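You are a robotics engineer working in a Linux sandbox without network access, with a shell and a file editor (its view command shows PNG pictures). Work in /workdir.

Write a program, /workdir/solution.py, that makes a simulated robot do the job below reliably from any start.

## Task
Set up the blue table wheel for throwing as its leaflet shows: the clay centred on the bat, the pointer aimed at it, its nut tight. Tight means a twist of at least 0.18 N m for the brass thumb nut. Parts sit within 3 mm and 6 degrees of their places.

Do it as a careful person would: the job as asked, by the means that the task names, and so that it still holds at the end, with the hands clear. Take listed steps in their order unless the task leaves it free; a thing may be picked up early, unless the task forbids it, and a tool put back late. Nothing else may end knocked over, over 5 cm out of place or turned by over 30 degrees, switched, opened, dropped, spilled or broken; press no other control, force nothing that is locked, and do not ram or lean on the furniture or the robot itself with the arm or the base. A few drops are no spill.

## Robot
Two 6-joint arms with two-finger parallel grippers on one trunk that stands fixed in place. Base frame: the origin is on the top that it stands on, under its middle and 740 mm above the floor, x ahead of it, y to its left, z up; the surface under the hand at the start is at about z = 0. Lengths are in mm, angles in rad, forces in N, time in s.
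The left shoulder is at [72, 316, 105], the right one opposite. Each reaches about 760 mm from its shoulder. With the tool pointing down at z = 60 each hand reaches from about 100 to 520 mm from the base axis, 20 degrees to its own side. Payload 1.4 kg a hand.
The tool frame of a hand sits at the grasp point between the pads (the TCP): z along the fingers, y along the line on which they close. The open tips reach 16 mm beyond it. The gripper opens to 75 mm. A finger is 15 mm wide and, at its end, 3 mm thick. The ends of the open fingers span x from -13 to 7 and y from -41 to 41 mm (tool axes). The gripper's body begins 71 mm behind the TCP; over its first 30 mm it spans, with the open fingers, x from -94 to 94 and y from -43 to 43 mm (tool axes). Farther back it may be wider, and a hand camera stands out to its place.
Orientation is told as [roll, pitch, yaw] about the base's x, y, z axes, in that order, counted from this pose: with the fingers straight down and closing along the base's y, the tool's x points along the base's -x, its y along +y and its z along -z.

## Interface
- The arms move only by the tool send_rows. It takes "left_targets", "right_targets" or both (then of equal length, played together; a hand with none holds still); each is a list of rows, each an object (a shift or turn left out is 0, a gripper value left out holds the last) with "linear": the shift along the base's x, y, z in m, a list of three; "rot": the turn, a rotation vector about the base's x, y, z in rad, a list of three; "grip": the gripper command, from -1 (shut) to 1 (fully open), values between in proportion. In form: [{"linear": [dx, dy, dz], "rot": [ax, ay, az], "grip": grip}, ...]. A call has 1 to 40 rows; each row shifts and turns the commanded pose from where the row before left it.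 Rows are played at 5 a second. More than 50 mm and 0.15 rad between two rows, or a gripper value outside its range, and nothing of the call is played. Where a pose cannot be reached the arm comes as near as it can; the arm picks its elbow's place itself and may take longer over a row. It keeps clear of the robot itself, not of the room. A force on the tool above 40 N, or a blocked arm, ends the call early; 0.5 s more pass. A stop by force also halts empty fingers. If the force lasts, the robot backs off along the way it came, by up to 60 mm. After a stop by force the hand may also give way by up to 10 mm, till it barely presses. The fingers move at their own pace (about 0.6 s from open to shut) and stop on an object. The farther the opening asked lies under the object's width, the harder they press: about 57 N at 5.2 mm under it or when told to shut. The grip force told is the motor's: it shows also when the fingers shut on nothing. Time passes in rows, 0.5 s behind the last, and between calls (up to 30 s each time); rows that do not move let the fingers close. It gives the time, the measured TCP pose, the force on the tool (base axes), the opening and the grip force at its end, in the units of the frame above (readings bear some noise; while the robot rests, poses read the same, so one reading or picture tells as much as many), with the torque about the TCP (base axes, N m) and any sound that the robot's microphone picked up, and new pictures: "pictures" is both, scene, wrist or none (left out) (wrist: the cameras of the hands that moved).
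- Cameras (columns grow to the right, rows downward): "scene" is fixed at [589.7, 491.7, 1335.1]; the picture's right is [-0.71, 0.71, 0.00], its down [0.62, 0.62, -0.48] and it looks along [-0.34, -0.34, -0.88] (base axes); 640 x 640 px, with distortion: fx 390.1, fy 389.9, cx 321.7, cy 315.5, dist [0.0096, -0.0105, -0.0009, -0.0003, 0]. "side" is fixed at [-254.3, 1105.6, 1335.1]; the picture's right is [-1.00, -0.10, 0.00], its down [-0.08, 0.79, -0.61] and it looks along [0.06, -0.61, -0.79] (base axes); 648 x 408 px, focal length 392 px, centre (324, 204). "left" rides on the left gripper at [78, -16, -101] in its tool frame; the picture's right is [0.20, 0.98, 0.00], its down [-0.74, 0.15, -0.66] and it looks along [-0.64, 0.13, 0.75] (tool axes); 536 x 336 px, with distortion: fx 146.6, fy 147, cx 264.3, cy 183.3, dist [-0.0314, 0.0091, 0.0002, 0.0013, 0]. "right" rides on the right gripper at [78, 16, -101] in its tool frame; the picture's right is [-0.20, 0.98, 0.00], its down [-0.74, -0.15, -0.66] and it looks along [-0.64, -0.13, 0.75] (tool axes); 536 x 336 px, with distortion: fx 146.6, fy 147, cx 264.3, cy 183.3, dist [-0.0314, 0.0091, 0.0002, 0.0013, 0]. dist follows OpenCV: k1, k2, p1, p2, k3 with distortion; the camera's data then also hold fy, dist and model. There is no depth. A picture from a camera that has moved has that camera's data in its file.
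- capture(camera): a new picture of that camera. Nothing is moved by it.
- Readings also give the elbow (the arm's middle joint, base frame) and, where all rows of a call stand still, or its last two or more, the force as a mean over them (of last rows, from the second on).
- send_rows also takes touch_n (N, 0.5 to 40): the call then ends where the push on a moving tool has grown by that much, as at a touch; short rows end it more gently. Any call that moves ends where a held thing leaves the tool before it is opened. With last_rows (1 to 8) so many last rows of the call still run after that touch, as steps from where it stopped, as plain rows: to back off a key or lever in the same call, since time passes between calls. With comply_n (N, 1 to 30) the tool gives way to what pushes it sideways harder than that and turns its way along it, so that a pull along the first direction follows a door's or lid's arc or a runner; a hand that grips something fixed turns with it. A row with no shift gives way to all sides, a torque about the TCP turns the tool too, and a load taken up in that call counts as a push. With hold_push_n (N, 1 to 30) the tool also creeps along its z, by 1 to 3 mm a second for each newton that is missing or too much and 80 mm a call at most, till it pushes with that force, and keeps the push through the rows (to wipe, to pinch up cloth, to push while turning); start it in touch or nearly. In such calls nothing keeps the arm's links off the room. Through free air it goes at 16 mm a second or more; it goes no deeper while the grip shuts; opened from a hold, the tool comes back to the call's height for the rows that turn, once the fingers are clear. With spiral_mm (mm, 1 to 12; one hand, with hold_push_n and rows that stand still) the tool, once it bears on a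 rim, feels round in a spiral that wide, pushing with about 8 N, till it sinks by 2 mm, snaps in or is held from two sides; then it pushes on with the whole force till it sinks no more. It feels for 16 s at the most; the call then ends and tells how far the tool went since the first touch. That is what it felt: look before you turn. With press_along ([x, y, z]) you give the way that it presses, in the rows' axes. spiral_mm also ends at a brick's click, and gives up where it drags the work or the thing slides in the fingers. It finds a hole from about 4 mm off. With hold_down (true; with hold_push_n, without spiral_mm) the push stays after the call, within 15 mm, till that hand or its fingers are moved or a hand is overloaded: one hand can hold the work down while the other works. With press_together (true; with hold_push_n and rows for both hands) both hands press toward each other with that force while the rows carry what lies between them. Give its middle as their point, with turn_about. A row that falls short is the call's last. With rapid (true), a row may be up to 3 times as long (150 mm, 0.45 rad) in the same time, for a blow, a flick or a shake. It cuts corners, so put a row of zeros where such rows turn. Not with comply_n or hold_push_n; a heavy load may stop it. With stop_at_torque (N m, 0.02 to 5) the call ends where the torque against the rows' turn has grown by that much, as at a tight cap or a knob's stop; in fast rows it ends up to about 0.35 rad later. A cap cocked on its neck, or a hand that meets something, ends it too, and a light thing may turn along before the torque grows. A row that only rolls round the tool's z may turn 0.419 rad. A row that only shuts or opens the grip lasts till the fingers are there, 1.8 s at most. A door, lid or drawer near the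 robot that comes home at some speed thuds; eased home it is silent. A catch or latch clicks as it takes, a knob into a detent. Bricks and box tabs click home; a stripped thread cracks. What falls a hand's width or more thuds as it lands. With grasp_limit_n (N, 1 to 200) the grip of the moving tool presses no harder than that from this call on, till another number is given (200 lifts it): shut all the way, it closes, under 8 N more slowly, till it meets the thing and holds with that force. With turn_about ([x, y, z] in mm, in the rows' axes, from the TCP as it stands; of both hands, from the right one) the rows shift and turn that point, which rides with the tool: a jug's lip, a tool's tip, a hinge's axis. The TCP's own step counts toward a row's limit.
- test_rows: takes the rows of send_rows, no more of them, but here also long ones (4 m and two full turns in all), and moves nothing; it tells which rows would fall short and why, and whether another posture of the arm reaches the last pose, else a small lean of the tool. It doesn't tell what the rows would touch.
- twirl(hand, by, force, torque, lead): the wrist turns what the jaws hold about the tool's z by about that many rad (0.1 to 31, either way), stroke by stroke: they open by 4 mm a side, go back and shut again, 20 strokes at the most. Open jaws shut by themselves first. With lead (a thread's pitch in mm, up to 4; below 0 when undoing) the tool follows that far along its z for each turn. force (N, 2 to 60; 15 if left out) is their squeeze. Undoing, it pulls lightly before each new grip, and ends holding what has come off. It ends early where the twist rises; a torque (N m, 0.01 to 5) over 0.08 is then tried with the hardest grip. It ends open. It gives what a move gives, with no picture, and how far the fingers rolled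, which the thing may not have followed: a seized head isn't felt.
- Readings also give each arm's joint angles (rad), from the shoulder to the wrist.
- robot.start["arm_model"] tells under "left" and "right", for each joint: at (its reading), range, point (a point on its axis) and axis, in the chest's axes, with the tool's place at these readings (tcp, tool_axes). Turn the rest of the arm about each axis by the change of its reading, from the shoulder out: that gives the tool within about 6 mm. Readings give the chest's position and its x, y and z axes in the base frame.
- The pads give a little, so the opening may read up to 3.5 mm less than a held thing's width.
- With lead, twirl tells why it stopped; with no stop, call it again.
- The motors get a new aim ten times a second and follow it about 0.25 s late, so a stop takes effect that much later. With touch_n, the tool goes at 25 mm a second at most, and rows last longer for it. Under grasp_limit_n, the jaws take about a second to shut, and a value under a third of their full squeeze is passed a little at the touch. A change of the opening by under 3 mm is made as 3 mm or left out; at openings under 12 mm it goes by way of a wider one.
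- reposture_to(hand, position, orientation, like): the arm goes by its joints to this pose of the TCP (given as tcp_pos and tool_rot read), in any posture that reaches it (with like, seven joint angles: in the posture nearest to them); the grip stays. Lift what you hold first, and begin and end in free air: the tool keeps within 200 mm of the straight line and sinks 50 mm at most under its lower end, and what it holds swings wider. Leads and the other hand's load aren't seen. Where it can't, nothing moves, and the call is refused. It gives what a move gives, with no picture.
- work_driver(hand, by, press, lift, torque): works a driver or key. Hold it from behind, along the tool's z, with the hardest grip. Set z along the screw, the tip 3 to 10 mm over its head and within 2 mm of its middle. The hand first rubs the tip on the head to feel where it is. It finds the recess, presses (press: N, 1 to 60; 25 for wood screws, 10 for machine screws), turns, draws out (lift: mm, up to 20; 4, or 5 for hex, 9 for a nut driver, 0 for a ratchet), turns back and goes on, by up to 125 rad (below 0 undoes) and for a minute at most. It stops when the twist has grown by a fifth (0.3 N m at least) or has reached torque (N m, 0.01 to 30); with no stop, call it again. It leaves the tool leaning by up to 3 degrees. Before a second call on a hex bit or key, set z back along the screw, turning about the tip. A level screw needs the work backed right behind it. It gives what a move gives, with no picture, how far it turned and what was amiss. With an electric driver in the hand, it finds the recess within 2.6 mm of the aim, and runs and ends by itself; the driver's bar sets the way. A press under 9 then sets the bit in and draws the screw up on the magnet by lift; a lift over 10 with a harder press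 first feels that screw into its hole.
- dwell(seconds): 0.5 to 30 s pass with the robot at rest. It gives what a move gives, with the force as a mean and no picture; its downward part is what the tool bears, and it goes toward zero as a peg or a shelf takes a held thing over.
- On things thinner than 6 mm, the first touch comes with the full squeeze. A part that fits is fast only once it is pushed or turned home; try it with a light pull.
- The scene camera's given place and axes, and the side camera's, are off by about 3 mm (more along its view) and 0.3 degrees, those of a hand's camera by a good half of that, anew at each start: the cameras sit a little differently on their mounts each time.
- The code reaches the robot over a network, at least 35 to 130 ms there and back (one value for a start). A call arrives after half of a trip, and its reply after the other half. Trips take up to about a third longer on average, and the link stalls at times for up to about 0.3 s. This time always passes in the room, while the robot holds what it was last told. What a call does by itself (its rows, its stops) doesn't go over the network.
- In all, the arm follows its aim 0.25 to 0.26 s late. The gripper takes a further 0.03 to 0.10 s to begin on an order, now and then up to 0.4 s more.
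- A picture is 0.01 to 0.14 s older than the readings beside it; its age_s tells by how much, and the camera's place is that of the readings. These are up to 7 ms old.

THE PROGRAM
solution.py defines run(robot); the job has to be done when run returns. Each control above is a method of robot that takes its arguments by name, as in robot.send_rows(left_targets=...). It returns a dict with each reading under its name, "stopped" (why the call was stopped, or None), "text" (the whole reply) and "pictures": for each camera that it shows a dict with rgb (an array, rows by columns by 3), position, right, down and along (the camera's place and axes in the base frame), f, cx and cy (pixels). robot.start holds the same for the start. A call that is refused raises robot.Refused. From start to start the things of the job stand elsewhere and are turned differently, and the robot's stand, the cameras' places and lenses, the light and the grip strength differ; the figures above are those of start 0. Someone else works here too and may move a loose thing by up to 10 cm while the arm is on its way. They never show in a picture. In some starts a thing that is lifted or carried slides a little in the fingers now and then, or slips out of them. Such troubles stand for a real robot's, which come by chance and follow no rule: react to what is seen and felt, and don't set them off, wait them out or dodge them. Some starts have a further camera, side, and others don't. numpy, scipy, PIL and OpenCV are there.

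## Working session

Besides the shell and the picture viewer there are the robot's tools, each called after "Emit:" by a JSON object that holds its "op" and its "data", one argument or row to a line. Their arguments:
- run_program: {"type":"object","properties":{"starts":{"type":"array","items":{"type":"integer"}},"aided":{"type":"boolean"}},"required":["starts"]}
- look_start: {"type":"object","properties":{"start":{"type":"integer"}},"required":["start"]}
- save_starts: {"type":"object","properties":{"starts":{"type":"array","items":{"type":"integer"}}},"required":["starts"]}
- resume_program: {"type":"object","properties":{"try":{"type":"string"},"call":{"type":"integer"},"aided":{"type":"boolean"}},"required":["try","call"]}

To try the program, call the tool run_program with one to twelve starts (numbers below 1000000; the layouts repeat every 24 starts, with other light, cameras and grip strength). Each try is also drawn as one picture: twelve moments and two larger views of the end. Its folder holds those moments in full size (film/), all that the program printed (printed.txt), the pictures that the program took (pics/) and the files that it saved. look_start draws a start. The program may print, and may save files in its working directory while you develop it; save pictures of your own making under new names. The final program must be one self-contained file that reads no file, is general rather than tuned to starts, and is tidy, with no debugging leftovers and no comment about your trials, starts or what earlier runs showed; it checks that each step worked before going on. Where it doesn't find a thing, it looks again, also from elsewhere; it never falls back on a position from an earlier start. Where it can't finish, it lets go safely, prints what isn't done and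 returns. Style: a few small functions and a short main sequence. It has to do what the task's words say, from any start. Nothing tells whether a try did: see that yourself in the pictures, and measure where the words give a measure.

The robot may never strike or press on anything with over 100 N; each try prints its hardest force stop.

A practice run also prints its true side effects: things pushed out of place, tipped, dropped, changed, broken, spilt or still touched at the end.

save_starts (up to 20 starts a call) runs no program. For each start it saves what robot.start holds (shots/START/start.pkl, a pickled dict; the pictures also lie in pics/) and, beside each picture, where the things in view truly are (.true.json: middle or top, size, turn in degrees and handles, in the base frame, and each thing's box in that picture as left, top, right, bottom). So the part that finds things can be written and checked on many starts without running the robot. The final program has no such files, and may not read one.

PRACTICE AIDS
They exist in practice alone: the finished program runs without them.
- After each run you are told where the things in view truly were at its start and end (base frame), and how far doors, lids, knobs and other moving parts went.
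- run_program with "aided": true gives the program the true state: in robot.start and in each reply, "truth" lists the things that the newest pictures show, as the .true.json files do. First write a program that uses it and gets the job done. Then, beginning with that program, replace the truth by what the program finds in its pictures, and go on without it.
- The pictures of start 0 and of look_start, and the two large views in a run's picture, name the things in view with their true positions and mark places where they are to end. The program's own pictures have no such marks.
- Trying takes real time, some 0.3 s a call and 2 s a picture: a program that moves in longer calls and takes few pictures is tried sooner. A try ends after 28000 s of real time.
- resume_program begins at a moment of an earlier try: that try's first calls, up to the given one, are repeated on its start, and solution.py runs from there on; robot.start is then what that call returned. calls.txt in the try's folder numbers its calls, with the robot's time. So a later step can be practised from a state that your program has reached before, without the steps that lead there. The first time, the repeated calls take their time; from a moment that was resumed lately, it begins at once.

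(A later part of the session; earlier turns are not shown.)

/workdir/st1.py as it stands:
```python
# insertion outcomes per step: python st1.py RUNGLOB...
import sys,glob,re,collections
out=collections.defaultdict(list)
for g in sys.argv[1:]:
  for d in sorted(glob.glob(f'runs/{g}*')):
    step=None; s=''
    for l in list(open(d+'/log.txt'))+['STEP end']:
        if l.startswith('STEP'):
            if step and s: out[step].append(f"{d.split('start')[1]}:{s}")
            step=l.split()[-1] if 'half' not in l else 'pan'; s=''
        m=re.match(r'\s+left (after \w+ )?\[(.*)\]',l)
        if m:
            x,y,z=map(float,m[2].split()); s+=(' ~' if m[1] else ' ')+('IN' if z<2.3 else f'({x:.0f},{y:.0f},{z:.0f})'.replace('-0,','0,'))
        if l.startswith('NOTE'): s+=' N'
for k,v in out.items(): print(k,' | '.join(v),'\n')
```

```bash
cd /workdir; ls; cp -r src src_v5 2>/dev/null; python st1.py 037 | tail -40; ls runs | tail -15
```

```text
a0.py
a1.py
a2.py
a3.py
a4.py
ba.py
ba0.pkl
ba1.pkl
ba2.pkl
ba2.py
ba3.py
base0.py
build.py
c0.py
c1.py
c2.py
c3.py
cm.py
cm2.py
d1.py
d2.py
d3.py
d4.py
devhook.py
devlib.py
dv.py
e1.py
e2.py
e3.py
e4.py
ed.py
f1.py
f2.py
f3.py
fb.py
ff.py
fz.py
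g1.py
g2.py
g3.py
g4.py
h0.py
h1.py
h1a.out
k0.py
kfit.py
kin.py
lf.py
lf2.py
lg.sh
lg2.sh
lg3.sh
lg4.sh
m1.py
m1a.out
m2.py
m3.py
m4.py
m5.py
mL.pkl
m_035_start111.pkl
m_035_start77.pkl
m_035_start90.pkl
m_035_start92.pkl
m_035_start96.pkl
m_035_start97.pkl
models0.py
mont.py
ortho.py
ovm.py
pics
q1.py
r1.py
rp.py
runs
s1.out
s1.py
shots
solution.py
src
src_v1
src_v2
src_v3
src_v4
st1.py
st2.py
st2a.out
st2b.out
st3.py
st3a.out
st3b.out
start0
survey.py
t1.py
t2.py
t3.py
t4.py
t5.py
t6.py
t7.out
t7.py
t7a.out
t7b.out
t8.out
t8.py
t8a.out
t9.py
tbl.py
v
x1.py
x10.py
x2.py
x3.py
x4.py
x5.py
x6.py
x7.py
x8.py
x9.py
xdrop.py
zm.py
pan 100: IN | 100: N IN | 102: IN | 102: IN | 103: (-1,0,14) IN | 103: IN | 104: N (3,-1,15) (1,1,12) IN | 104: IN | 105: IN | 105: IN | 106: (0,1,14) (0,0,13) ~(1,0,3) IN | 106: IN | 111: (2,2,18) (2,0,16) (4,0,17) (5,-1,17) IN | 111: IN | 90: (0,1,13) IN | 90: IN | 98: IN | 98: N IN | 99: (0,1,13) (0,0,13) ~IN | 99: IN 

head 100: IN | 102: IN | 103: (0,0,15) IN | 104: IN | 105: IN | 106: IN | 111: (0,-1,16) IN | 90: N (0,-2,13) (3,-3,19) N IN IN | 98: IN | 99: IN 

pin 100: IN | 100: IN | 102: IN | 102: IN | 103: IN | 103: IN | 104: IN | 104: IN | 105: IN | 105: IN | 106: (-1,-1,13) ~(-1,-1,13) IN | 106: IN | 111: IN | 111: (1,0,10) IN | 90: IN | 90: IN | 98: IN | 98: IN | 99: IN | 99: IN 

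bat 100: IN | 102: IN | 103: IN | 104: IN | 105: IN | 106: IN | 111: IN | 90: IN | 98: IN | 99: IN 

clay 100: IN | 102: IN IN IN | 103: IN IN | 104: IN IN IN | 105: IN | 106: IN | 111: IN | 90: N N N IN IN IN IN | 98: IN IN IN N IN | 99: IN IN IN N IN 

post 100: (4,6,32) IN | 102: (0,-1,30) (0,-1,7) IN | 103: (-1,0,30) IN | 104: (-1,2,30) IN | 105: (4,5,31) IN | 106: (-1,1,30) IN | 111: (0,-1,3) IN | 90: (1,0,29) IN | 98: IN | 99: (4,6,30) IN 

pointer 100: IN | 102: IN IN | 103: IN (1,-4,27) IN | 104: IN N IN N IN IN | 105: IN (1,-2,13) IN | 106: IN | 111: IN (0,-1,3) IN | 90: IN IN | 98: IN | 99: N IN IN 

nut 100: N IN N IN | 102: IN | 103: (0,2,5) ~(2,4,6) (1,1,5) ~(3,3,6) (-2,-1,4) (0,-3,5) IN | 104: IN | 105: IN IN | 106: IN | 111: IN | 90: (0,0,3) ~IN | 98: IN | 99: IN 

035_start90
035_start92
035_start96
035_start97
036_start111
037_start100
037_start102
037_start103
037_start104
037_start105
037_start106
037_start111
037_start90
037_start98
037_start99
```

```bash
cd /workdir; cat build.py; wc -l src/*.py; cat src/10_poses.py src/20_shapes.py
```

```text
import glob,sys,re
def source(upto='99'): return ''.join(open(f).read() for f in sorted(glob.glob('/workdir/src/[0-9]*.py')) if f.split('/')[-1][:2]<=upto)
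if __name__=='__main__':
    s=source().rstrip()+'\n'
    if not sys.argv[1:]:
        s=s.replace("except Failed as trouble:\n            log('NOTE', trouble)\n","except Failed:\n")
        s=re.sub(r'(?m)^ *log\(.*\n','',s)
    for f in sys.argv[1:]: s+='\n\n'+open(f).read()
    open('/workdir/solution.py','w').write(s); compile(s,'solution.py','exec'); print(len(s.splitlines()),'lines')
  103 src/10_poses.py
  161 src/20_shapes.py
   82 src/30_kinematics.py
   95 src/40_belief.py
  213 src/50_vision.py
  260 src/60_arm.py
  195 src/70_cell.py
  179 src/75_grasps.py
  408 src/80_handling.py
   96 src/85_nut.py
   58 src/90_main.py
 1850 total
"""Sets up the blue table wheel in the order of its leaflet.

The edges of the parts' models are matched in the hand cameras' pictures. One
Kalman filter gathers from them where each part is and how far each arm truly
lies from its readings. Lengths are in mm, angles in rad, forces in N.
"""
import contextlib
import copy
import functools
import itertools
from typing import NamedTuple

import cv2
import numpy as np
from numpy.linalg import inv, norm
from scipy.spatial import ConvexHull
from scipy.spatial.distance import cdist
from scipy.spatial.transform import Rotation

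DEG = np.pi / 180
X, Y, Z = np.eye(3)


class Failed(Exception):
    """A step did not work."""


class Lost(Failed):
    """A thing is not where it was taken to be."""

    def __init__(self, thing, how):
        super().__init__(f'the {thing.name} {how}')
        self.thing = thing


# ---------------------------------------------------------------------- poses

def pose(shift=(0, 0, 0), turn=(0, 0, 0)):
    T = np.eye(4)
    T[:3, :3] = cv2.Rodrigues(np.array(turn, float))[0]
    T[:3, 3] = shift
    return T


def step(v):
    return pose(v[:3], v[3:])


def spin(angle, axis=Z):
    return pose(turn=angle * axis)


def lifted(T, height):
    return pose(height * Z) @ T


def offset(A, B):
    """Shift and rotation vector, in the base's axes, that lead from A to B."""
    turn = Rotation.from_matrix(B[:3, :3] @ A[:3, :3].T).as_rotvec()
    return np.r_[B[:3, 3] - A[:3, 3], turn]


def apart(A, B):
    return norm(offset(A, B) * [1, 1, 1, 80, 80, 80])


def shifted(T, v):
    """The pose that the offset v leads to."""
    return pose(T[:3, 3] + v[:3], v[3:]) @ pose(-T[:3, 3]) @ T


def between(A, B, share):
    return shifted(A, share * offset(A, B))


def place(T, points):
    return points @ T[:3, :3].T + T[:3, 3]


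def adjoint(T):
    """Carries a small motion from T's own axes to those that T is given in."""
    A = np.zeros((6, 6))
    A[:3, :3] = A[3:, 3:] = T[:3, :3]
    A[:3, 3:] = np.cross(T[:3, 3], T[:3, :3].T).T
    return A


def unit(v):
    return v / (norm(v, axis=-1, keepdims=True) + 1e-9)


def turns(n):
    return np.arange(n) * 2 * np.pi / n


DOWN = spin(np.pi, Y)


def tool(point, heading, tilt, lean=0.0):
    """The tool with its fingers tilted from straight down toward a heading."""
    return pose(point, heading * Z) @ spin(lean, X) @ spin(-tilt, Y) @ DOWN


# --------------------------------------------------------------------- shapes

def lathe(profile, x=0, y=0, sides=24):
    a = np.linspace(0, 2 * np.pi, sides, endpoint=False)
    return np.array([(x + r * np.cos(t), y + r * np.sin(t), z) for r, z in profile for t in a])


def rod(r, z0, z1, x=0, y=0, sides=24):
    return lathe([(r, z0), (r, z1)], x, y, sides)


def half_lathe(profile, sides):
    return np.array([(r * np.cos(t), r * np.sin(t), z) for r, z in profile
                     for t in np.linspace(1 / r, np.pi - 1 / r, sides + 1)])


def block(hx, hy, z0, z1, x=0, y=0):
    return np.array(list(itertools.product((x - hx, x + hx), (y - hy, y + hy), (z0, z1))), float)


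def edge_points(a, b, normals):
    """Rows of a point on the edge, the stretch it stands for and both faces' normals."""
    n = int(norm(b - a) / 2.5) + 1
    return [np.r_[a + (b - a) * (k + 0.5) / n, (b - a) / n, normals] for k in range(n)]


class Solid:
    """The convex hull of some points, less convex holes."""

    def __init__(self, points, *holes):
        hull = ConvexHull(points)
        self.planes = hull.equations[np.unique(hull.equations.round(4) + 0.0, axis=0, return_index=True)[1]]
        self.middle = (points.min(0) + points.max(0)) / 2
        self.radius = norm(points - self.middle, axis=1).max()
        self.holes = [Solid(hole) for hole in holes]
        normal, rows = hull.equations[:, :3], []
        for i, (corners, neighbours) in enumerate(zip(hull.simplices, hull.neighbors)):
            for k, j in enumerate(neighbours):
                if j > i and normal[i] @ normal[j] < 0.99999:
                    rows += edge_points(*points[np.delete(corners, k)], np.r_[normal[i], normal[j]])
        self.edges = np.array(rows)
        rims = []
        for hole in self.holes:
            E = hole.edges
            rims.append(E[((E[:, 6:9] * E[:, 9:]).sum(1) < 0.8) & (self.depth(E[:, :3]) < 0.1)]
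                        * np.repeat([1, -1], 6))
            hole.planes = hole.planes[norm(hole.planes[:, None] - self.planes, axis=2).min(1) > 1e-3]
        E = np.vstack([self.edges] + rims)
        self.edges = E[self.gap(E[:, :3]) < 0.1]

    def depth(self, points):
        return (points @ self.planes[:, :3].T + self.planes[:, 3]).max(1)

    def gap(self, points):
        """At most the distance from each point to the solid; negative inside it."""
        return np.max([self.depth(points)] + [-hole.depth(points) for hole in self.holes], 0)

    def span(self, eye, rays, grow):
        slope = rays @ self.planes[:, :3].T
        slope[np.abs(slope) < 1e-9] = 1e-9
        t = (grow - self.planes[:, 3] - self.planes[:, :3] @ eye) / slope
        return np.where(slope < 0, t, 0).max(1), np.where(slope > 0, t, 1).min(1)

    def hides(self, eye, points, grow):
        """Which of the points can't be seen from the eye."""
        hidden = crosses(eye, points, self.middle, self.radius + 3)
        if hidden.any():
            rays = points[hidden] - eye
            enter, leave = self.span(eye, rays, grow)
            inside = np.minimum(leave, 1) - np.maximum(enter, 0)
            for hole in self.holes:
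                a, b = hole.span(eye, rays, 0.1)
                inside -= (np.minimum(b, leave) - np.maximum(a, enter)).clip(0)
            hidden[hidden] = inside * norm(rays, axis=1) > 0.2
        return hidden


def crosses(eye, points, middle, radius):
    """Which lines from the eye to the points pass through a ball."""
    rays = points - eye
    t = (rays @ (middle - eye) / (rays ** 2).sum(1)).clip(0, 1)
    return norm(eye + rays * t[:, None] - middle, axis=1) < radius


class Shape:
    def __init__(self, *solids, edges=None, grow=-0.05):
        self.solids, self.grow = solids, grow
        self.edges = np.vstack([s.edges for s in solids]) if edges is None else edges
        points = np.vstack([s.edges[:, :3] for s in solids])
        self.middle = (points.min(0) + points.max(0)) / 2
        self.radius = norm(points - self.middle, axis=1).max()
        self.points = points[np.unique((points / 8).round(), axis=0, return_index=True)[1]]

    def hides(self, eye, points):
        hidden = crosses(eye, points, self.middle, self.radius + 3)
        if hidden.any():
            hidden[hidden] = np.any([solid.hides(eye, points[hidden], self.grow) for solid in self.solids], 0)
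        return hidden


DECK = 66.3
SOCKET = pose((101.9, -101.9, 0), np.pi / 4 * Z)


def wheel_shape():
    corner = [8 * np.array([np.cos(a) * np.cos(e), np.sin(a) * np.cos(e), np.sin(e)])
              for a, e in itertools.product(np.linspace(0, np.pi / 2, 4), repeat=2)]
    body = np.array([(i * (117 + x), j * (117 + y), h) for i in (1, -1) for j in (1, -1)
                     for x, y, z in corner for h in (DECK - 8 + z, 8 - z)])
    pegs = [Solid(lathe([(4, DECK), (4, 80), (2.5, 82)], i * 55.2, j * 75.6))
            for i in (1, -1) for j in (1, -1)]
    return Shape(Solid(body), *pegs,
                 Solid(lathe([(20, DECK), (20, 81.3), (19, 82.3)], sides=32)), Solid(rod(14, 82.3, 94.3)),
                 Solid(np.vstack([block(6, 10.5, 94.3, 110.5), block(5, 10.5, 94.3, 112)])),
                 Solid(place(SOCKET, block(11.8, 11.8, DECK, 96.3)), place(SOCKET, block(6.5, 6.5, DECK, 96.3))))


def pan_shape():
    return Shape(Solid(half_lathe([(114.6, 0), (122, 40)], 48),
                       lathe([(111.3, 3.6), (118.1, 40)], sides=96), rod(24.4, 0, 5)),
                 Solid(half_lathe([(28.3, 3.6), (28.3, 19.6)], 16), rod(24.4, 3.6, 19.6, sides=32)),
                 *[Solid(rod(8.7, 3.6, 18, i * 75.7, 55.4), rod(4.75, 3.6, 18, i * 75.7, 55.4)) for i in (1, -1)])


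def disc(r, z0, z1, finger_hole, finger_x, pin_hole, *holes):
    return Solid(rod(r, z0, z1, sides=96), *holes,
                 *[rod(finger_hole, z0, z1, x=i * finger_x, sides=32) for i in (1, -1)],
                 *[rod(pin_hole, z0, z1, y=i * 58.1, sides=16) for i in (1, -1)])


def finger_shape(side):
    """One finger, its pad in the plane y = 0, with the two edges that stand out in pictures."""
    flip = np.array([1, side, 1])
    levels = [np.array([(x0, 0, z), (7.1, 0, z), (7.1, thick, z), (x0 + slant, thick, z)]) * flip
              for z, x0, thick, slant in ((16, -3.5, 2.6, 0), (-12, -28, 7.4, 8), (-50, -62, 25, 30), (-75, -88, 30, 0))]
    lines = [[(7.0, 3.0, 13), (7.1, 7.4, -12), (7.3, 18.2, -38)],
             [(-7.1, -0.2, 12), (-29.3, 1.0, -12), (-54.3, 2.8, -40)]]
    edges = [row for line in np.array(lines) * flip for a, b in zip(line, line[1:])
             for row in edge_points(a, b, np.zeros(6))]
    return Shape(*[Solid(np.vstack(pair)) for pair in zip(levels, levels[1:])], edges=np.array(edges), grow=1.2)


SHAPES = {
    'wheel': wheel_shape(),
    'pan': pan_shape(),
    'head': Shape(disc(75, 11.4, 20, 14, 36, 3.5, block(6.5, 11, 11.4, 20)), Solid(rod(20, 0, 11.4))),
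    'bat': Shape(disc(78, 0, 9, 13.2, 50.2, 6.85)),
    'rack': Shape(Solid(block(70, 22, 0, 30)), Solid(block(6, 6, 30, 114, x=45))),
    'bare rack': Shape(Solid(block(70, 22, 0, 30), block(6.5, 6.5, 4, 30, x=45), *[rod(3.5, 10, 30, x, sides=12) for x in (-50, -5)])),
    'pin': Shape(Solid(lathe([(6, 0), (6, 8.5), (4.5, 10)])), Solid(rod(3, -12, 0, sides=16))),
    'ball': Shape(Solid(lathe([(21.5, 0), (24.3, 4.1), (25.5, 8.2), (26, 13)] +
                              [(26 * np.cos(e), 20.4 + 23.8 * np.sin(e)) for e in np.linspace(0, 1.45, 10)], sides=32))),
    'post': Shape(Solid(block(6, 6, 1.7, 110.3)), Solid(block(4, 4, 110.3, 122.5)), Solid(rod(2.8, 122.5, 136, sides=16))),
    'pointer': Shape(Solid(block(11, 11, 0, 14.8), block(4.5, 4.5, 0, 14.8)), Solid(block(32.3, 6, 0.5, 9.4, x=43.3)),
                     Solid(np.vstack([block(0, 6, 2, 8, x=75.6), block(0, 0.5, 5, 6, x=100)]))),
    'nut': Shape(Solid(rod(13.2, 4, 14.2, sides=32), rod(3.1, 4, 14.2, sides=16)), Solid(rod(7, 0, 4))),
}
FINGERS = {side: finger_shape(side) for side in (1, -1)}
PALM = Shape(Solid(block(50, 75, -200, -62, x=-43)), edges=np.zeros((0, 12)))
```

```bash
cd /workdir; cat src/30_kinematics.py src/40_belief.py src/50_vision.py
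```

```text
# ----------------------------------------------------------------- kinematics

LOWER = np.array([-2.583, -1.536, 0.035, -1.536, 0.035, -2.059])
UPPER = np.array([3.019, 2.059, 3.054, 1.536, 3.107, 2.059])
STRAIGHT = np.array([0, 0, np.pi / 2, 0, np.pi / 2, 0])
FLANGE = pose((166.3, 0, -44), np.pi / 2 * Y)
MASSES = [(1, (0, 0, 132), 1.4), (2, (120, 0, 55), 1.0), (3, (50, 0, 40), 0.45),
          (4, (10, 0, 0), 0.4), (6, (-35, 0, -90), 0.7)]


class Chain:
    """The joints of one arm; sign is 1 for the right arm and -1 for the left."""

    def __init__(self, sign):
        self.sign = sign
        self.links = np.array([(60, -300 * sign, 105), (20, 0, 0), (0, 0, 264), (245, 0, 60), (74, 0, 0), (0, 0, 0)])
        self.axes = np.array([sign * Z, Y, Y, Y, -sign * Z, sign * X])

    def frames(self, q):
        """The frames of the six joints and of the tool."""
        F = list(itertools.accumulate(map(pose, self.links, self.axes * (q - STRAIGHT)[:, None]), np.matmul))
        return np.array(F + [F[-1] @ FLANGE])

    def screws(self, F):
        """The motion that each joint gives, one to a column."""
        axes = (F[:6, :3, :3] @ self.axes[:, :, None])[:, :, 0]
        return np.c_[np.cross(F[:6, :3, 3], axes), axes].T

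    def loads(self, F, payload):
        """The torque of gravity on each joint, in N m."""
        screws, torque = self.screws(F), np.zeros(6)
        for link, point, mass in MASSES + [(6, *payload)]:
            x, y, _ = place(F[link], np.array(point))
            torque[:link + 1] -= 9.8e-3 * mass * (np.array([0, 0, 1, y, -x, 0]) @ screws)[:link + 1]
        return torque

    def joints(self, T):
        """The joint angles for a pose of the tool, and how far they are from their limits."""
        x, y, z = T[:3, 3] - 44 * T[:3, 0] - 166.3 * T[:3, 2] - self.links[0]
        heading = np.arctan2(y, x)
        M = spin(-heading) @ T
        yaw, pitch = np.arcsin(np.clip(M[1, 2], -1, 1)), np.arctan2(-M[2, 2], M[0, 2])
        M = spin(-yaw) @ spin(-pitch, Y) @ M
        out, up = np.hypot(x, y) - 20 - 74 * np.cos(pitch), z + 74 * np.sin(pitch)
        forearm, reach = np.hypot(245, 60), np.hypot(out, up)
        bend = np.arccos(np.clip((reach ** 2 - 264 ** 2 - forearm ** 2) / (2 * 264 * forearm), -1, 1))
        shoulder = np.arctan2(out, up) - np.arctan2(forearm * np.sin(bend), 264 + forearm * np.cos(bend))
        elbow = bend + np.arctan2(60, 245)
        q = np.array([self.sign * heading, shoulder, elbow, pitch + np.pi / 2 - shoulder - elbow,
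                      np.pi / 2 - self.sign * yaw, self.sign * np.arctan2(M[2, 1], M[1, 1])])
        return q, min((q - LOWER).min(), (UPPER - q).min(), (264 + forearm - reach) / 100)

    def within_range(self, T):
        """The pose at T's place that is turned just so far that no joint comes to its stop."""
        for _ in range(3):
            near = self.frames(self.joints(T)[0].clip(LOWER + 0.005, UPPER - 0.005))[6]
            T = pose(T[:3, 3] - near[:3, 3]) @ near
        return T


@functools.lru_cache
def hand_balls(opening, sign):
    """Balls (x, y, z, r) in the tool frame that fill the fingers, the palm and the camera."""
    balls = []
    for side in (1, -1):
        for z, x0, x1, thick in ((14.5, -2, 5.5, 3), (8, -9, 5, 4), (0, -16, 4.5, 5.3), (-12, -25, 3.5, 7.4),
                                 (-25, -34, 1, 13), (-38, -44, -2, 18), (-52, -68, -7, 28)):
            count = 2 + int((x1 - x0) / max(thick, 6))
            balls += [(x, side * (opening + thick) / 2, z, thick / 2) for x in np.linspace(x0, x1, count)]
        balls += [(x, side * y, -74, 15) for x in (-10, -44, -78) for y in (12, max(36, opening / 2 + 14))]
    balls += [(x, sign * x / 5, -109, 6) for x in (0, 20, 40, 60)] + [(85.5, sign * 17.6, -109, 16)]
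    return np.array(balls + [(-44, 0, -105, 33), (-44, 0, -140, 33), (-44, 0, -175, 36)])


ARM_BALLS = {2: np.array([(x, 0, 60, 36) for x in range(0, 250, 50)]),
             3: np.array([(0, 0, 0, 42), (37, 0, 40, 38), (74, 0, 55, 40)])}


def place_balls(T, balls):
    return np.c_[place(T, balls[:, :3]), balls[:, 3]]


# ----------------------------------------------------------------- the filter

SURPRISE = np.array([2, 2, 2, 0.01, 0.01, 0.01])
SLIDE = np.array([2, 0.1, 2, 0.005, 0.1, 0.005])
TURNED = np.array([0, 0, 0, 0, 0, 0.08])


class Belief:
    """Small corrections to all poses and to both arms' models, with their covariance."""

    def __init__(self):
        self.mean, self.cov = np.zeros(0), np.zeros((0, 0))

    def add(self, sigma):
        n = len(self.mean)
        self.mean, self.cov = np.pad(self.mean, (0, len(sigma))), np.pad(self.cov, (0, len(sigma)))
        index = np.arange(n, n + len(sigma))
        self.fade(index, 0, sigma)
        return index

    def fade(self, index, keep, sigma):
        """Keeps this share of what is known about some corrections."""
        self.mean[index] *= keep
        self.cov[index] *= np.reshape(keep, (-1, 1))
        self.cov[:, index] *= keep
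        self.cov[index, index] += (1 - np.square(keep)) * np.square(sigma)

    def learn(self, H, error, sigma):
        """Takes in that H times the change of the corrections is the error, give or take sigma."""
        gain = self.cov @ H.T @ inv(H @ self.cov @ H.T + np.diag(np.square(sigma)))
        self.mean = self.mean + gain @ error
        self.cov = self.cov - gain @ H @ self.cov


class Body:
    """Something with a pose, on the table or riding on a parent."""

    def __init__(self, belief, T, sigma=(), parent=None, shape=None, name=''):
        self.belief, self.T, self.parent, self.shape, self.name = belief, T, parent, shape, name
        self.index, self.faint = belief.add(sigma), False

    @property
    def local(self):
        return self.T @ step(self.belief.mean[self.index]) if len(self.index) else self.T

    @property
    def pose(self):
        return self.parent.pose @ self.local if self.parent else self.local

    @property
    def held(self):
        return isinstance(self.parent, Arm)

    def jacobian(self):
        J = self.parent.jacobian() if self.parent else np.zeros((6, len(self.belief.mean)))
        if len(self.index):
            J[:, self.index] += adjoint(self.pose)
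        return J

    def motion_against(self, other):
        """How the corrections move this body against another, in this body's axes."""
        return adjoint(inv(self.pose)) @ (self.jacobian() - (other.jacobian() if other else 0))

    def put(self, T, sigma, parent=None):
        """Forgets the old pose for a new one, given against the parent."""
        self.T, self.parent = T, parent
        self.belief.fade(self.index, 0, sigma)

    def attach(self, parent):
        """From now on the body rides on the parent, where it is."""
        belief, F = self.belief, np.eye(len(self.belief.mean))
        F[self.index] = self.motion_against(parent)
        self.T, self.parent = (inv(parent.pose) if parent else np.eye(4)) @ self.pose, parent
        belief.mean[self.index] = 0
        belief.cov = F @ belief.cov @ F.T

    @property
    def slack(self):
        """How far the body may have moved unnoticed, and the frame in whose axes that is told."""
        return (SLIDE, self.parent.pose @ pose(8 * Z)) if self.held else (SURPRISE, self.pose)

    def spread(self, sigma, frame):
        A = adjoint(inv(self.pose) @ frame)
        return A * np.square(sigma) @ A.T

    def loosen(self, sigma, frame):
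        """The body may have moved by about sigma in the frame's axes."""
        self.belief.cov[np.ix_(self.index, self.index)] += self.spread(sigma, frame)

    def settle(self, T, sigma, frame, other=None):
        """The body is known to lie at T against the other, give or take sigma in the frame's axes."""
        H = adjoint(inv(frame) @ self.pose) @ self.motion_against(other)
        self.belief.learn(H, offset(np.eye(4), inv(frame) @ T @ inv(self.pose) @ frame), sigma)


# --------------------------------------------------------------------- vision

SEEN = 0.35  # the least share of a thing's edges that must be found in a picture
THERE = 0.45  # the share that shows it to be still in its place
FOUND = 0.52  # and to be in a new one
SWELL = 1.0  # pixels
BLURS = (8, 8, 5, 3, 2, 2, 1)


def gradients(image):
    return [cv2.Sobel(np.float32(image), -1, *order, scale=1 / 8) for order in ((1, 0), (0, 1))]


def gain_for(picture):
    """The factor that brings a camera's edges to a standard strength."""
    return float(70 / np.percentile(norm(np.dstack(gradients(picture['rgb'])), axis=2), 98))


def unhidden(eye, points, bodies):
    """Which of the points none of the bodies hides from the eye."""
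    seen = np.ones(len(points), bool)
    for body in bodies:
        to_body = inv(body.pose)
        seen[seen] = ~body.shape.hides(place(to_body, eye), place(to_body, points[seen]))
    return seen


def search(sights, T, moves, doubt, blurs=BLURS):
    """Breeds from some motions of a body at T the one that brings its edges onto those in the pictures."""
    chance, firm = np.random.default_rng(0), inv(doubt)
    sights = [(view, E[::len(E) // 120 + 1]) for view, E in sights if len(E)]
    stiffness = sum(view.stiffness(E, T) for view, E in sights) / len(sights)
    for r in blurs:
        score = sum(view.nearness(E, T, moves, r) for view, E in sights) / len(sights) - 0.003 * (moves @ firm * moves).sum(1)
        best = moves[np.argsort(-score)[:60]]
        spread = np.linalg.cholesky(inv(4 * firm + stiffness / (0.3 * r) ** 2))
        moves = np.vstack([best, np.repeat(best, 14, 0) + chance.normal(size=(840, 6)) @ spread.T])
    return score.max(), best[0]


class Match(NamedTuple):
    fit: float      # the share of the edges in sight that were found
    support: float  # how many these are
    pose: np.ndarray
    move: np.ndarray
    information: np.ndarray
    pull: np.ndarray


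class View:
    """A picture, with the camera's body and the things that may block its sight."""

    def __init__(self, picture, gain, camera, hand, things, balls):
        self.gain, self.camera, self.hand, self.things, self.balls = gain, camera, hand, things, balls
        self.image = picture['rgb'].astype(np.float32)
        self.size = np.array(self.image.shape[1::-1])
        self.focal = np.array([picture['f'], picture.get('fy', picture['f'])])
        self.centre = np.array([picture['cx'], picture['cy']])
        self.dist = [float(k) for k in picture.get('dist', np.zeros(5))]
        self.unexplained = np.ones(self.image.shape[:2], np.float32)

    def pixels(self, points):
        """Where points, given in the camera's frame, lie in the picture."""
        depth = np.maximum(points[..., 2], 1e-3)
        x, y = (points[..., 0] / depth).clip(-3, 3), (points[..., 1] / depth).clip(-3, 3)
        k1, k2, p1, p2, k3 = self.dist
        r = np.minimum(x * x + y * y, 5)
        gain = 1 + r * (k1 + r * (k2 + r * k3))
        return np.stack([x * gain + 2 * p1 * x * y + p2 * (r + 2 * x * x),
                         y * gain + p1 * (r + 2 * y * y) + 2 * p2 * x * y], -1) * self.focal + self.centre

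    def covers(self, uv):
        return ((uv > 2) & (uv < self.size - 3)).all(-1)

    def in_sight(self, body, points):
        """Which of the points, given in the base frame, are in the picture and not hidden by another body."""
        camera = self.camera.pose
        Q = place(inv(camera), points)
        seen = self.covers(self.pixels(Q)) & (Q[:, 2] > 20)
        for ball in self.balls[norm(self.balls[:, :3] - camera[:3, 3], axis=1) < norm(Q, axis=1).max(initial=0) + 40]:
            seen &= ~crosses(camera[:3, 3], points, ball[:3], ball[3])
        seen[seen] = unhidden(camera[:3, 3], points[seen], [other for other in self.hand + self.things if other is not body])
        return seen

    def edges(self, body, T, alone=False):
        """The creases and outlines that are in sight with the body at T."""
        E, eye = body.shape.edges, place(inv(T), self.camera.pose[:3, 3])
        rays = eye - E[:, :3]
        E = E[((E[:, 6:9] * E[:, 9:]).sum(1) < 0.6) | ((rays * E[:, 6:9]).sum(1) * (rays * E[:, 9:]).sum(1) < 0)]
        E = E if alone else E[self.in_sight(body, place(T, E[:, :3]))]
        return E[~body.shape.hides(eye, E[:, :3])] if body.shape.grow < 0 else E

    def project(self, E, T):
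        """The edges' pixels, normals and weights, and how a motion of their body shifts the pixels."""
        T = inv(self.camera.pose) @ T
        Q = place(T, E[:, :3])
        uv = self.pixels(Q)
        along = self.pixels(Q + E[:, 3:6] @ T[:3, :3].T) - uv
        slope = np.stack([(self.pixels(Q + 0.1 * axis) - uv) * 10 for axis in T[:3, :3].T], 2)
        return (uv, unit(along) @ [[0, 1], [-1, 0]], np.minimum(norm(along, axis=1), 2.5) / 2.5,
                np.concatenate([slope, np.cross(E[:, None, :3], slope)], 2))

    def edge_maps(self):
        """For each blur and each of eight directions: how near each pixel is to such an edge."""
        gx, gy = gradients(self.image * self.gain)
        xx, xy, yy = [(a * b).sum(2) for a, b in ((gx, gx), (gx, gy), (gy, gy))]
        power = [c * c * xx + 2 * c * s * xy + s * s * yy for c, s in np.float32([np.cos(turns(16)), np.sin(turns(16))]).T[:8]]
        strength = [self.unexplained * p / (p + 50) * (p / (xx + yy + 1)) ** 3 for p in power]
        return {r: np.array([cv2.GaussianBlur(cv2.dilate(s, np.ones((r | 1, r | 1))), (0, 0), r / 2) -
                             0.6 * cv2.blur(cv2.dilate(s, np.ones((r | 1, r | 1))), (31, 31)) for s in strength])
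                for r in set(BLURS)}

    def blank_known(self):
        """Keeps the known things' edges, and all of those that have none, out of the edge maps."""
        for body in self.things:
            u, v = self.project(self.edges(body, body.pose), body.pose)[0].round().astype(int).T
            self.unexplained[v, u] = 0
            for solid in body.shape.solids * (not len(body.shape.edges)):
                Q = place(inv(self.camera.pose) @ body.pose, solid.edges[:, :3])
                Q = Q[Q[:, 2] > 0.35 * np.abs(Q[:, :2]).max(1)]
                if len(Q):
                    cv2.fillConvexPoly(self.unexplained, cv2.convexHull(np.int32(self.pixels(Q))), 0)
        self.unexplained = cv2.erode(self.unexplained, np.ones((4, 4)))

    def stiffness(self, E, T):
        """The mean square by which a motion of the body shifts its edges across themselves."""
        _, across, weight, J = self.project(E, T)
        J = np.einsum('ni,nij->nj', across, J)
        return J.T * weight @ J / weight.sum()

    def nearness(self, E, T, moves, blur):
        """For each motion of the body: how near its edges come to like ones in the picture."""
        weight, T = self.project(E, T)[2], inv(self.camera.pose) @ T
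        turned = np.float32(Rotation.from_rotvec(-moves[:, 3:]).as_matrix() @ T[:3, :3].T)
        Q = np.float32(E[:, :3]) @ turned + np.float32(place(T, moves[:, None, :3]))
        uv = self.pixels(Q)
        along = self.pixels(Q + np.float32(E[:, 3:6]) @ turned) - uv
        way = np.int32(np.arctan2(along[..., 1], along[..., 0]) * 8 / np.pi + 12.5) % 8
        u, v = [np.int32(uv[..., k] + 0.5).clip(0, self.size[k] - 1) for k in (0, 1)]
        return (self.edge_maps[blur][way, v, u] * self.covers(uv)) @ weight / weight.sum()

    def nearest_edge(self, uv, across, reach):
        """The distance across to the likeliest edge at each pixel, and the edge's strength."""
        s = np.arange(-reach.max() - 1, reach.max() + 1.1, 0.5)
        grid, along = uv[:, None] + across[:, None] * s[:, None], across[:, None, ::-1] * [1, -1]
        profile = sum(cv2.remap(self.image, np.float32(grid + k * along), None, cv2.INTER_CUBIC,
                                borderMode=cv2.BORDER_REPLICATE) for k in (-0.9, 0, 0.9)) / 3
        slope = norm(profile[:, 2:] - profile[:, :-2], axis=2) * self.gain
        a, b, c = slope[:, :-2], slope[:, 1:-1], slope[:, 2:]
        where = s[2:-2] + 0.25 * (c - a) / np.maximum(2 * b - a - c, 1e-6)
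        b = b * ((b > a) & (b >= c) & (np.abs(where) < reach[:, None]))
        best = np.arange(len(uv)), (np.minimum(b, 25) * np.exp(-(s[2:-2] / reach[:, None]) ** 2)).argmax(1)
        return where[best] * (b[best] > 0), b[best] ** 2 / (b[best] ** 2 + 100)

    def refine(self, body, move, doubt, reaches):
        """Fits the body to the nearest edges, starting from a motion of it."""
        for k, reach in enumerate(reaches):
            T = body.pose @ step(move)
            if k % 4 == 0:
                E = self.edges(body, T)
            if len(E) < 6:
                return Match(0.0, 0.0, T, move, np.zeros((6, 6)), np.zeros(6))
            uv, across, length, J = self.project(E, T)
            J = np.einsum('ni,nij->nj', across, J)
            reach = 1.6 + np.minimum(2.5 * np.sqrt((J @ doubt * J).sum(1)), reach)
            miss, strength = self.nearest_edge(uv, across, reach)
            weight = length * strength / ((0.3 * reach) ** 2 + miss ** 2)
            # Blur makes a thing look stouter or slimmer, which must not be taken for its distance.
            swell = (unit(J[:, :3]) * unit(E[:, 6:9] + E[:, 9:])).sum(1)
            J = J - np.outer(swell, swell * weight @ J) / (swell ** 2 @ weight + 1 / SWELL ** 2)
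            information, pull = J.T * weight @ J, J.T * weight @ miss
            last, move = move, np.linalg.solve(inv(doubt) + information, pull + information @ move)
        fit = np.average(strength * (np.abs(miss) < 0.9), weights=length)
        # Errors that many edges share set a floor under what one picture can tell.
        ray, size = place(inv(T), self.camera.pose[:3, 3]) - body.shape.middle, norm(uv.std(0)) + 1
        floor = np.diag([0.08 ** 2] * 3 + [(0.15 / size) ** 2] * 3)
        floor[:3, :3] += np.outer(ray, ray) * (0.25 / size) ** 2
        A = adjoint(pose(body.shape.middle)) * max(1, 0.75 / (fit + 0.01)) ** 3
        soften = inv(np.eye(6) + information @ A @ floor @ A.T)
        return Match(fit, fit * length.sum(), T, last, soften @ information, soften @ pull)

    def match(self, body, thorough):
        """The best fit near the body's pose; a thorough one also tries farther off."""
        A = body.motion_against(self.camera)
        doubt = A @ body.belief.cov @ A.T + 1e-4 * np.diag(SURPRISE ** 2)
        best = self.refine(body, np.zeros(6), doubt, (8, 6, 4, 3, 2, 1, 0.5, 0))
        if thorough and 0 < best.fit < 0.85:
            doubt = 2 * doubt + body.spread(*body.slack)
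            moves = np.random.default_rng(0).normal(size=(2000, 6)) @ np.linalg.cholesky(doubt).T
            _, move = search([(self, self.edges(body, body.pose))], body.pose, moves, doubt)
            other = self.refine(body, move, doubt, (2, 2, 1, 1, 0.5, 0))
            if other.support > best.support + 18 * body.held and other.fit > best.fit + (0.15 if body.held else 0.04):
                if body.parent and other.fit > best.fit + 0.15:
                    body.loosen(*body.slack)
                return other
        return best

    def observe(self, body, thorough=False, match=None):
        """Corrects the belief by the body's edges; gives the share of them that fits."""
        match, belief = match or self.match(body, thorough), body.belief
        if match.fit > SEEN:
            prior, seen = belief.mean.copy(), inv(self.camera.pose) @ match.pose
            for _ in range(3):
                A = body.motion_against(self.camera)
                gain = belief.cov @ A.T @ inv(np.eye(6) + match.information @ A @ belief.cov @ A.T)
                error = offset(np.eye(4), inv(body.pose) @ self.camera.pose @ seen) + A @ (belief.mean - prior)
                belief.mean = prior + gain @ (match.pull + match.information @ error)
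            cov = belief.cov - gain @ match.information @ A @ belief.cov
            belief.cov = (cov + cov.T) / 2
        return match.fit
```

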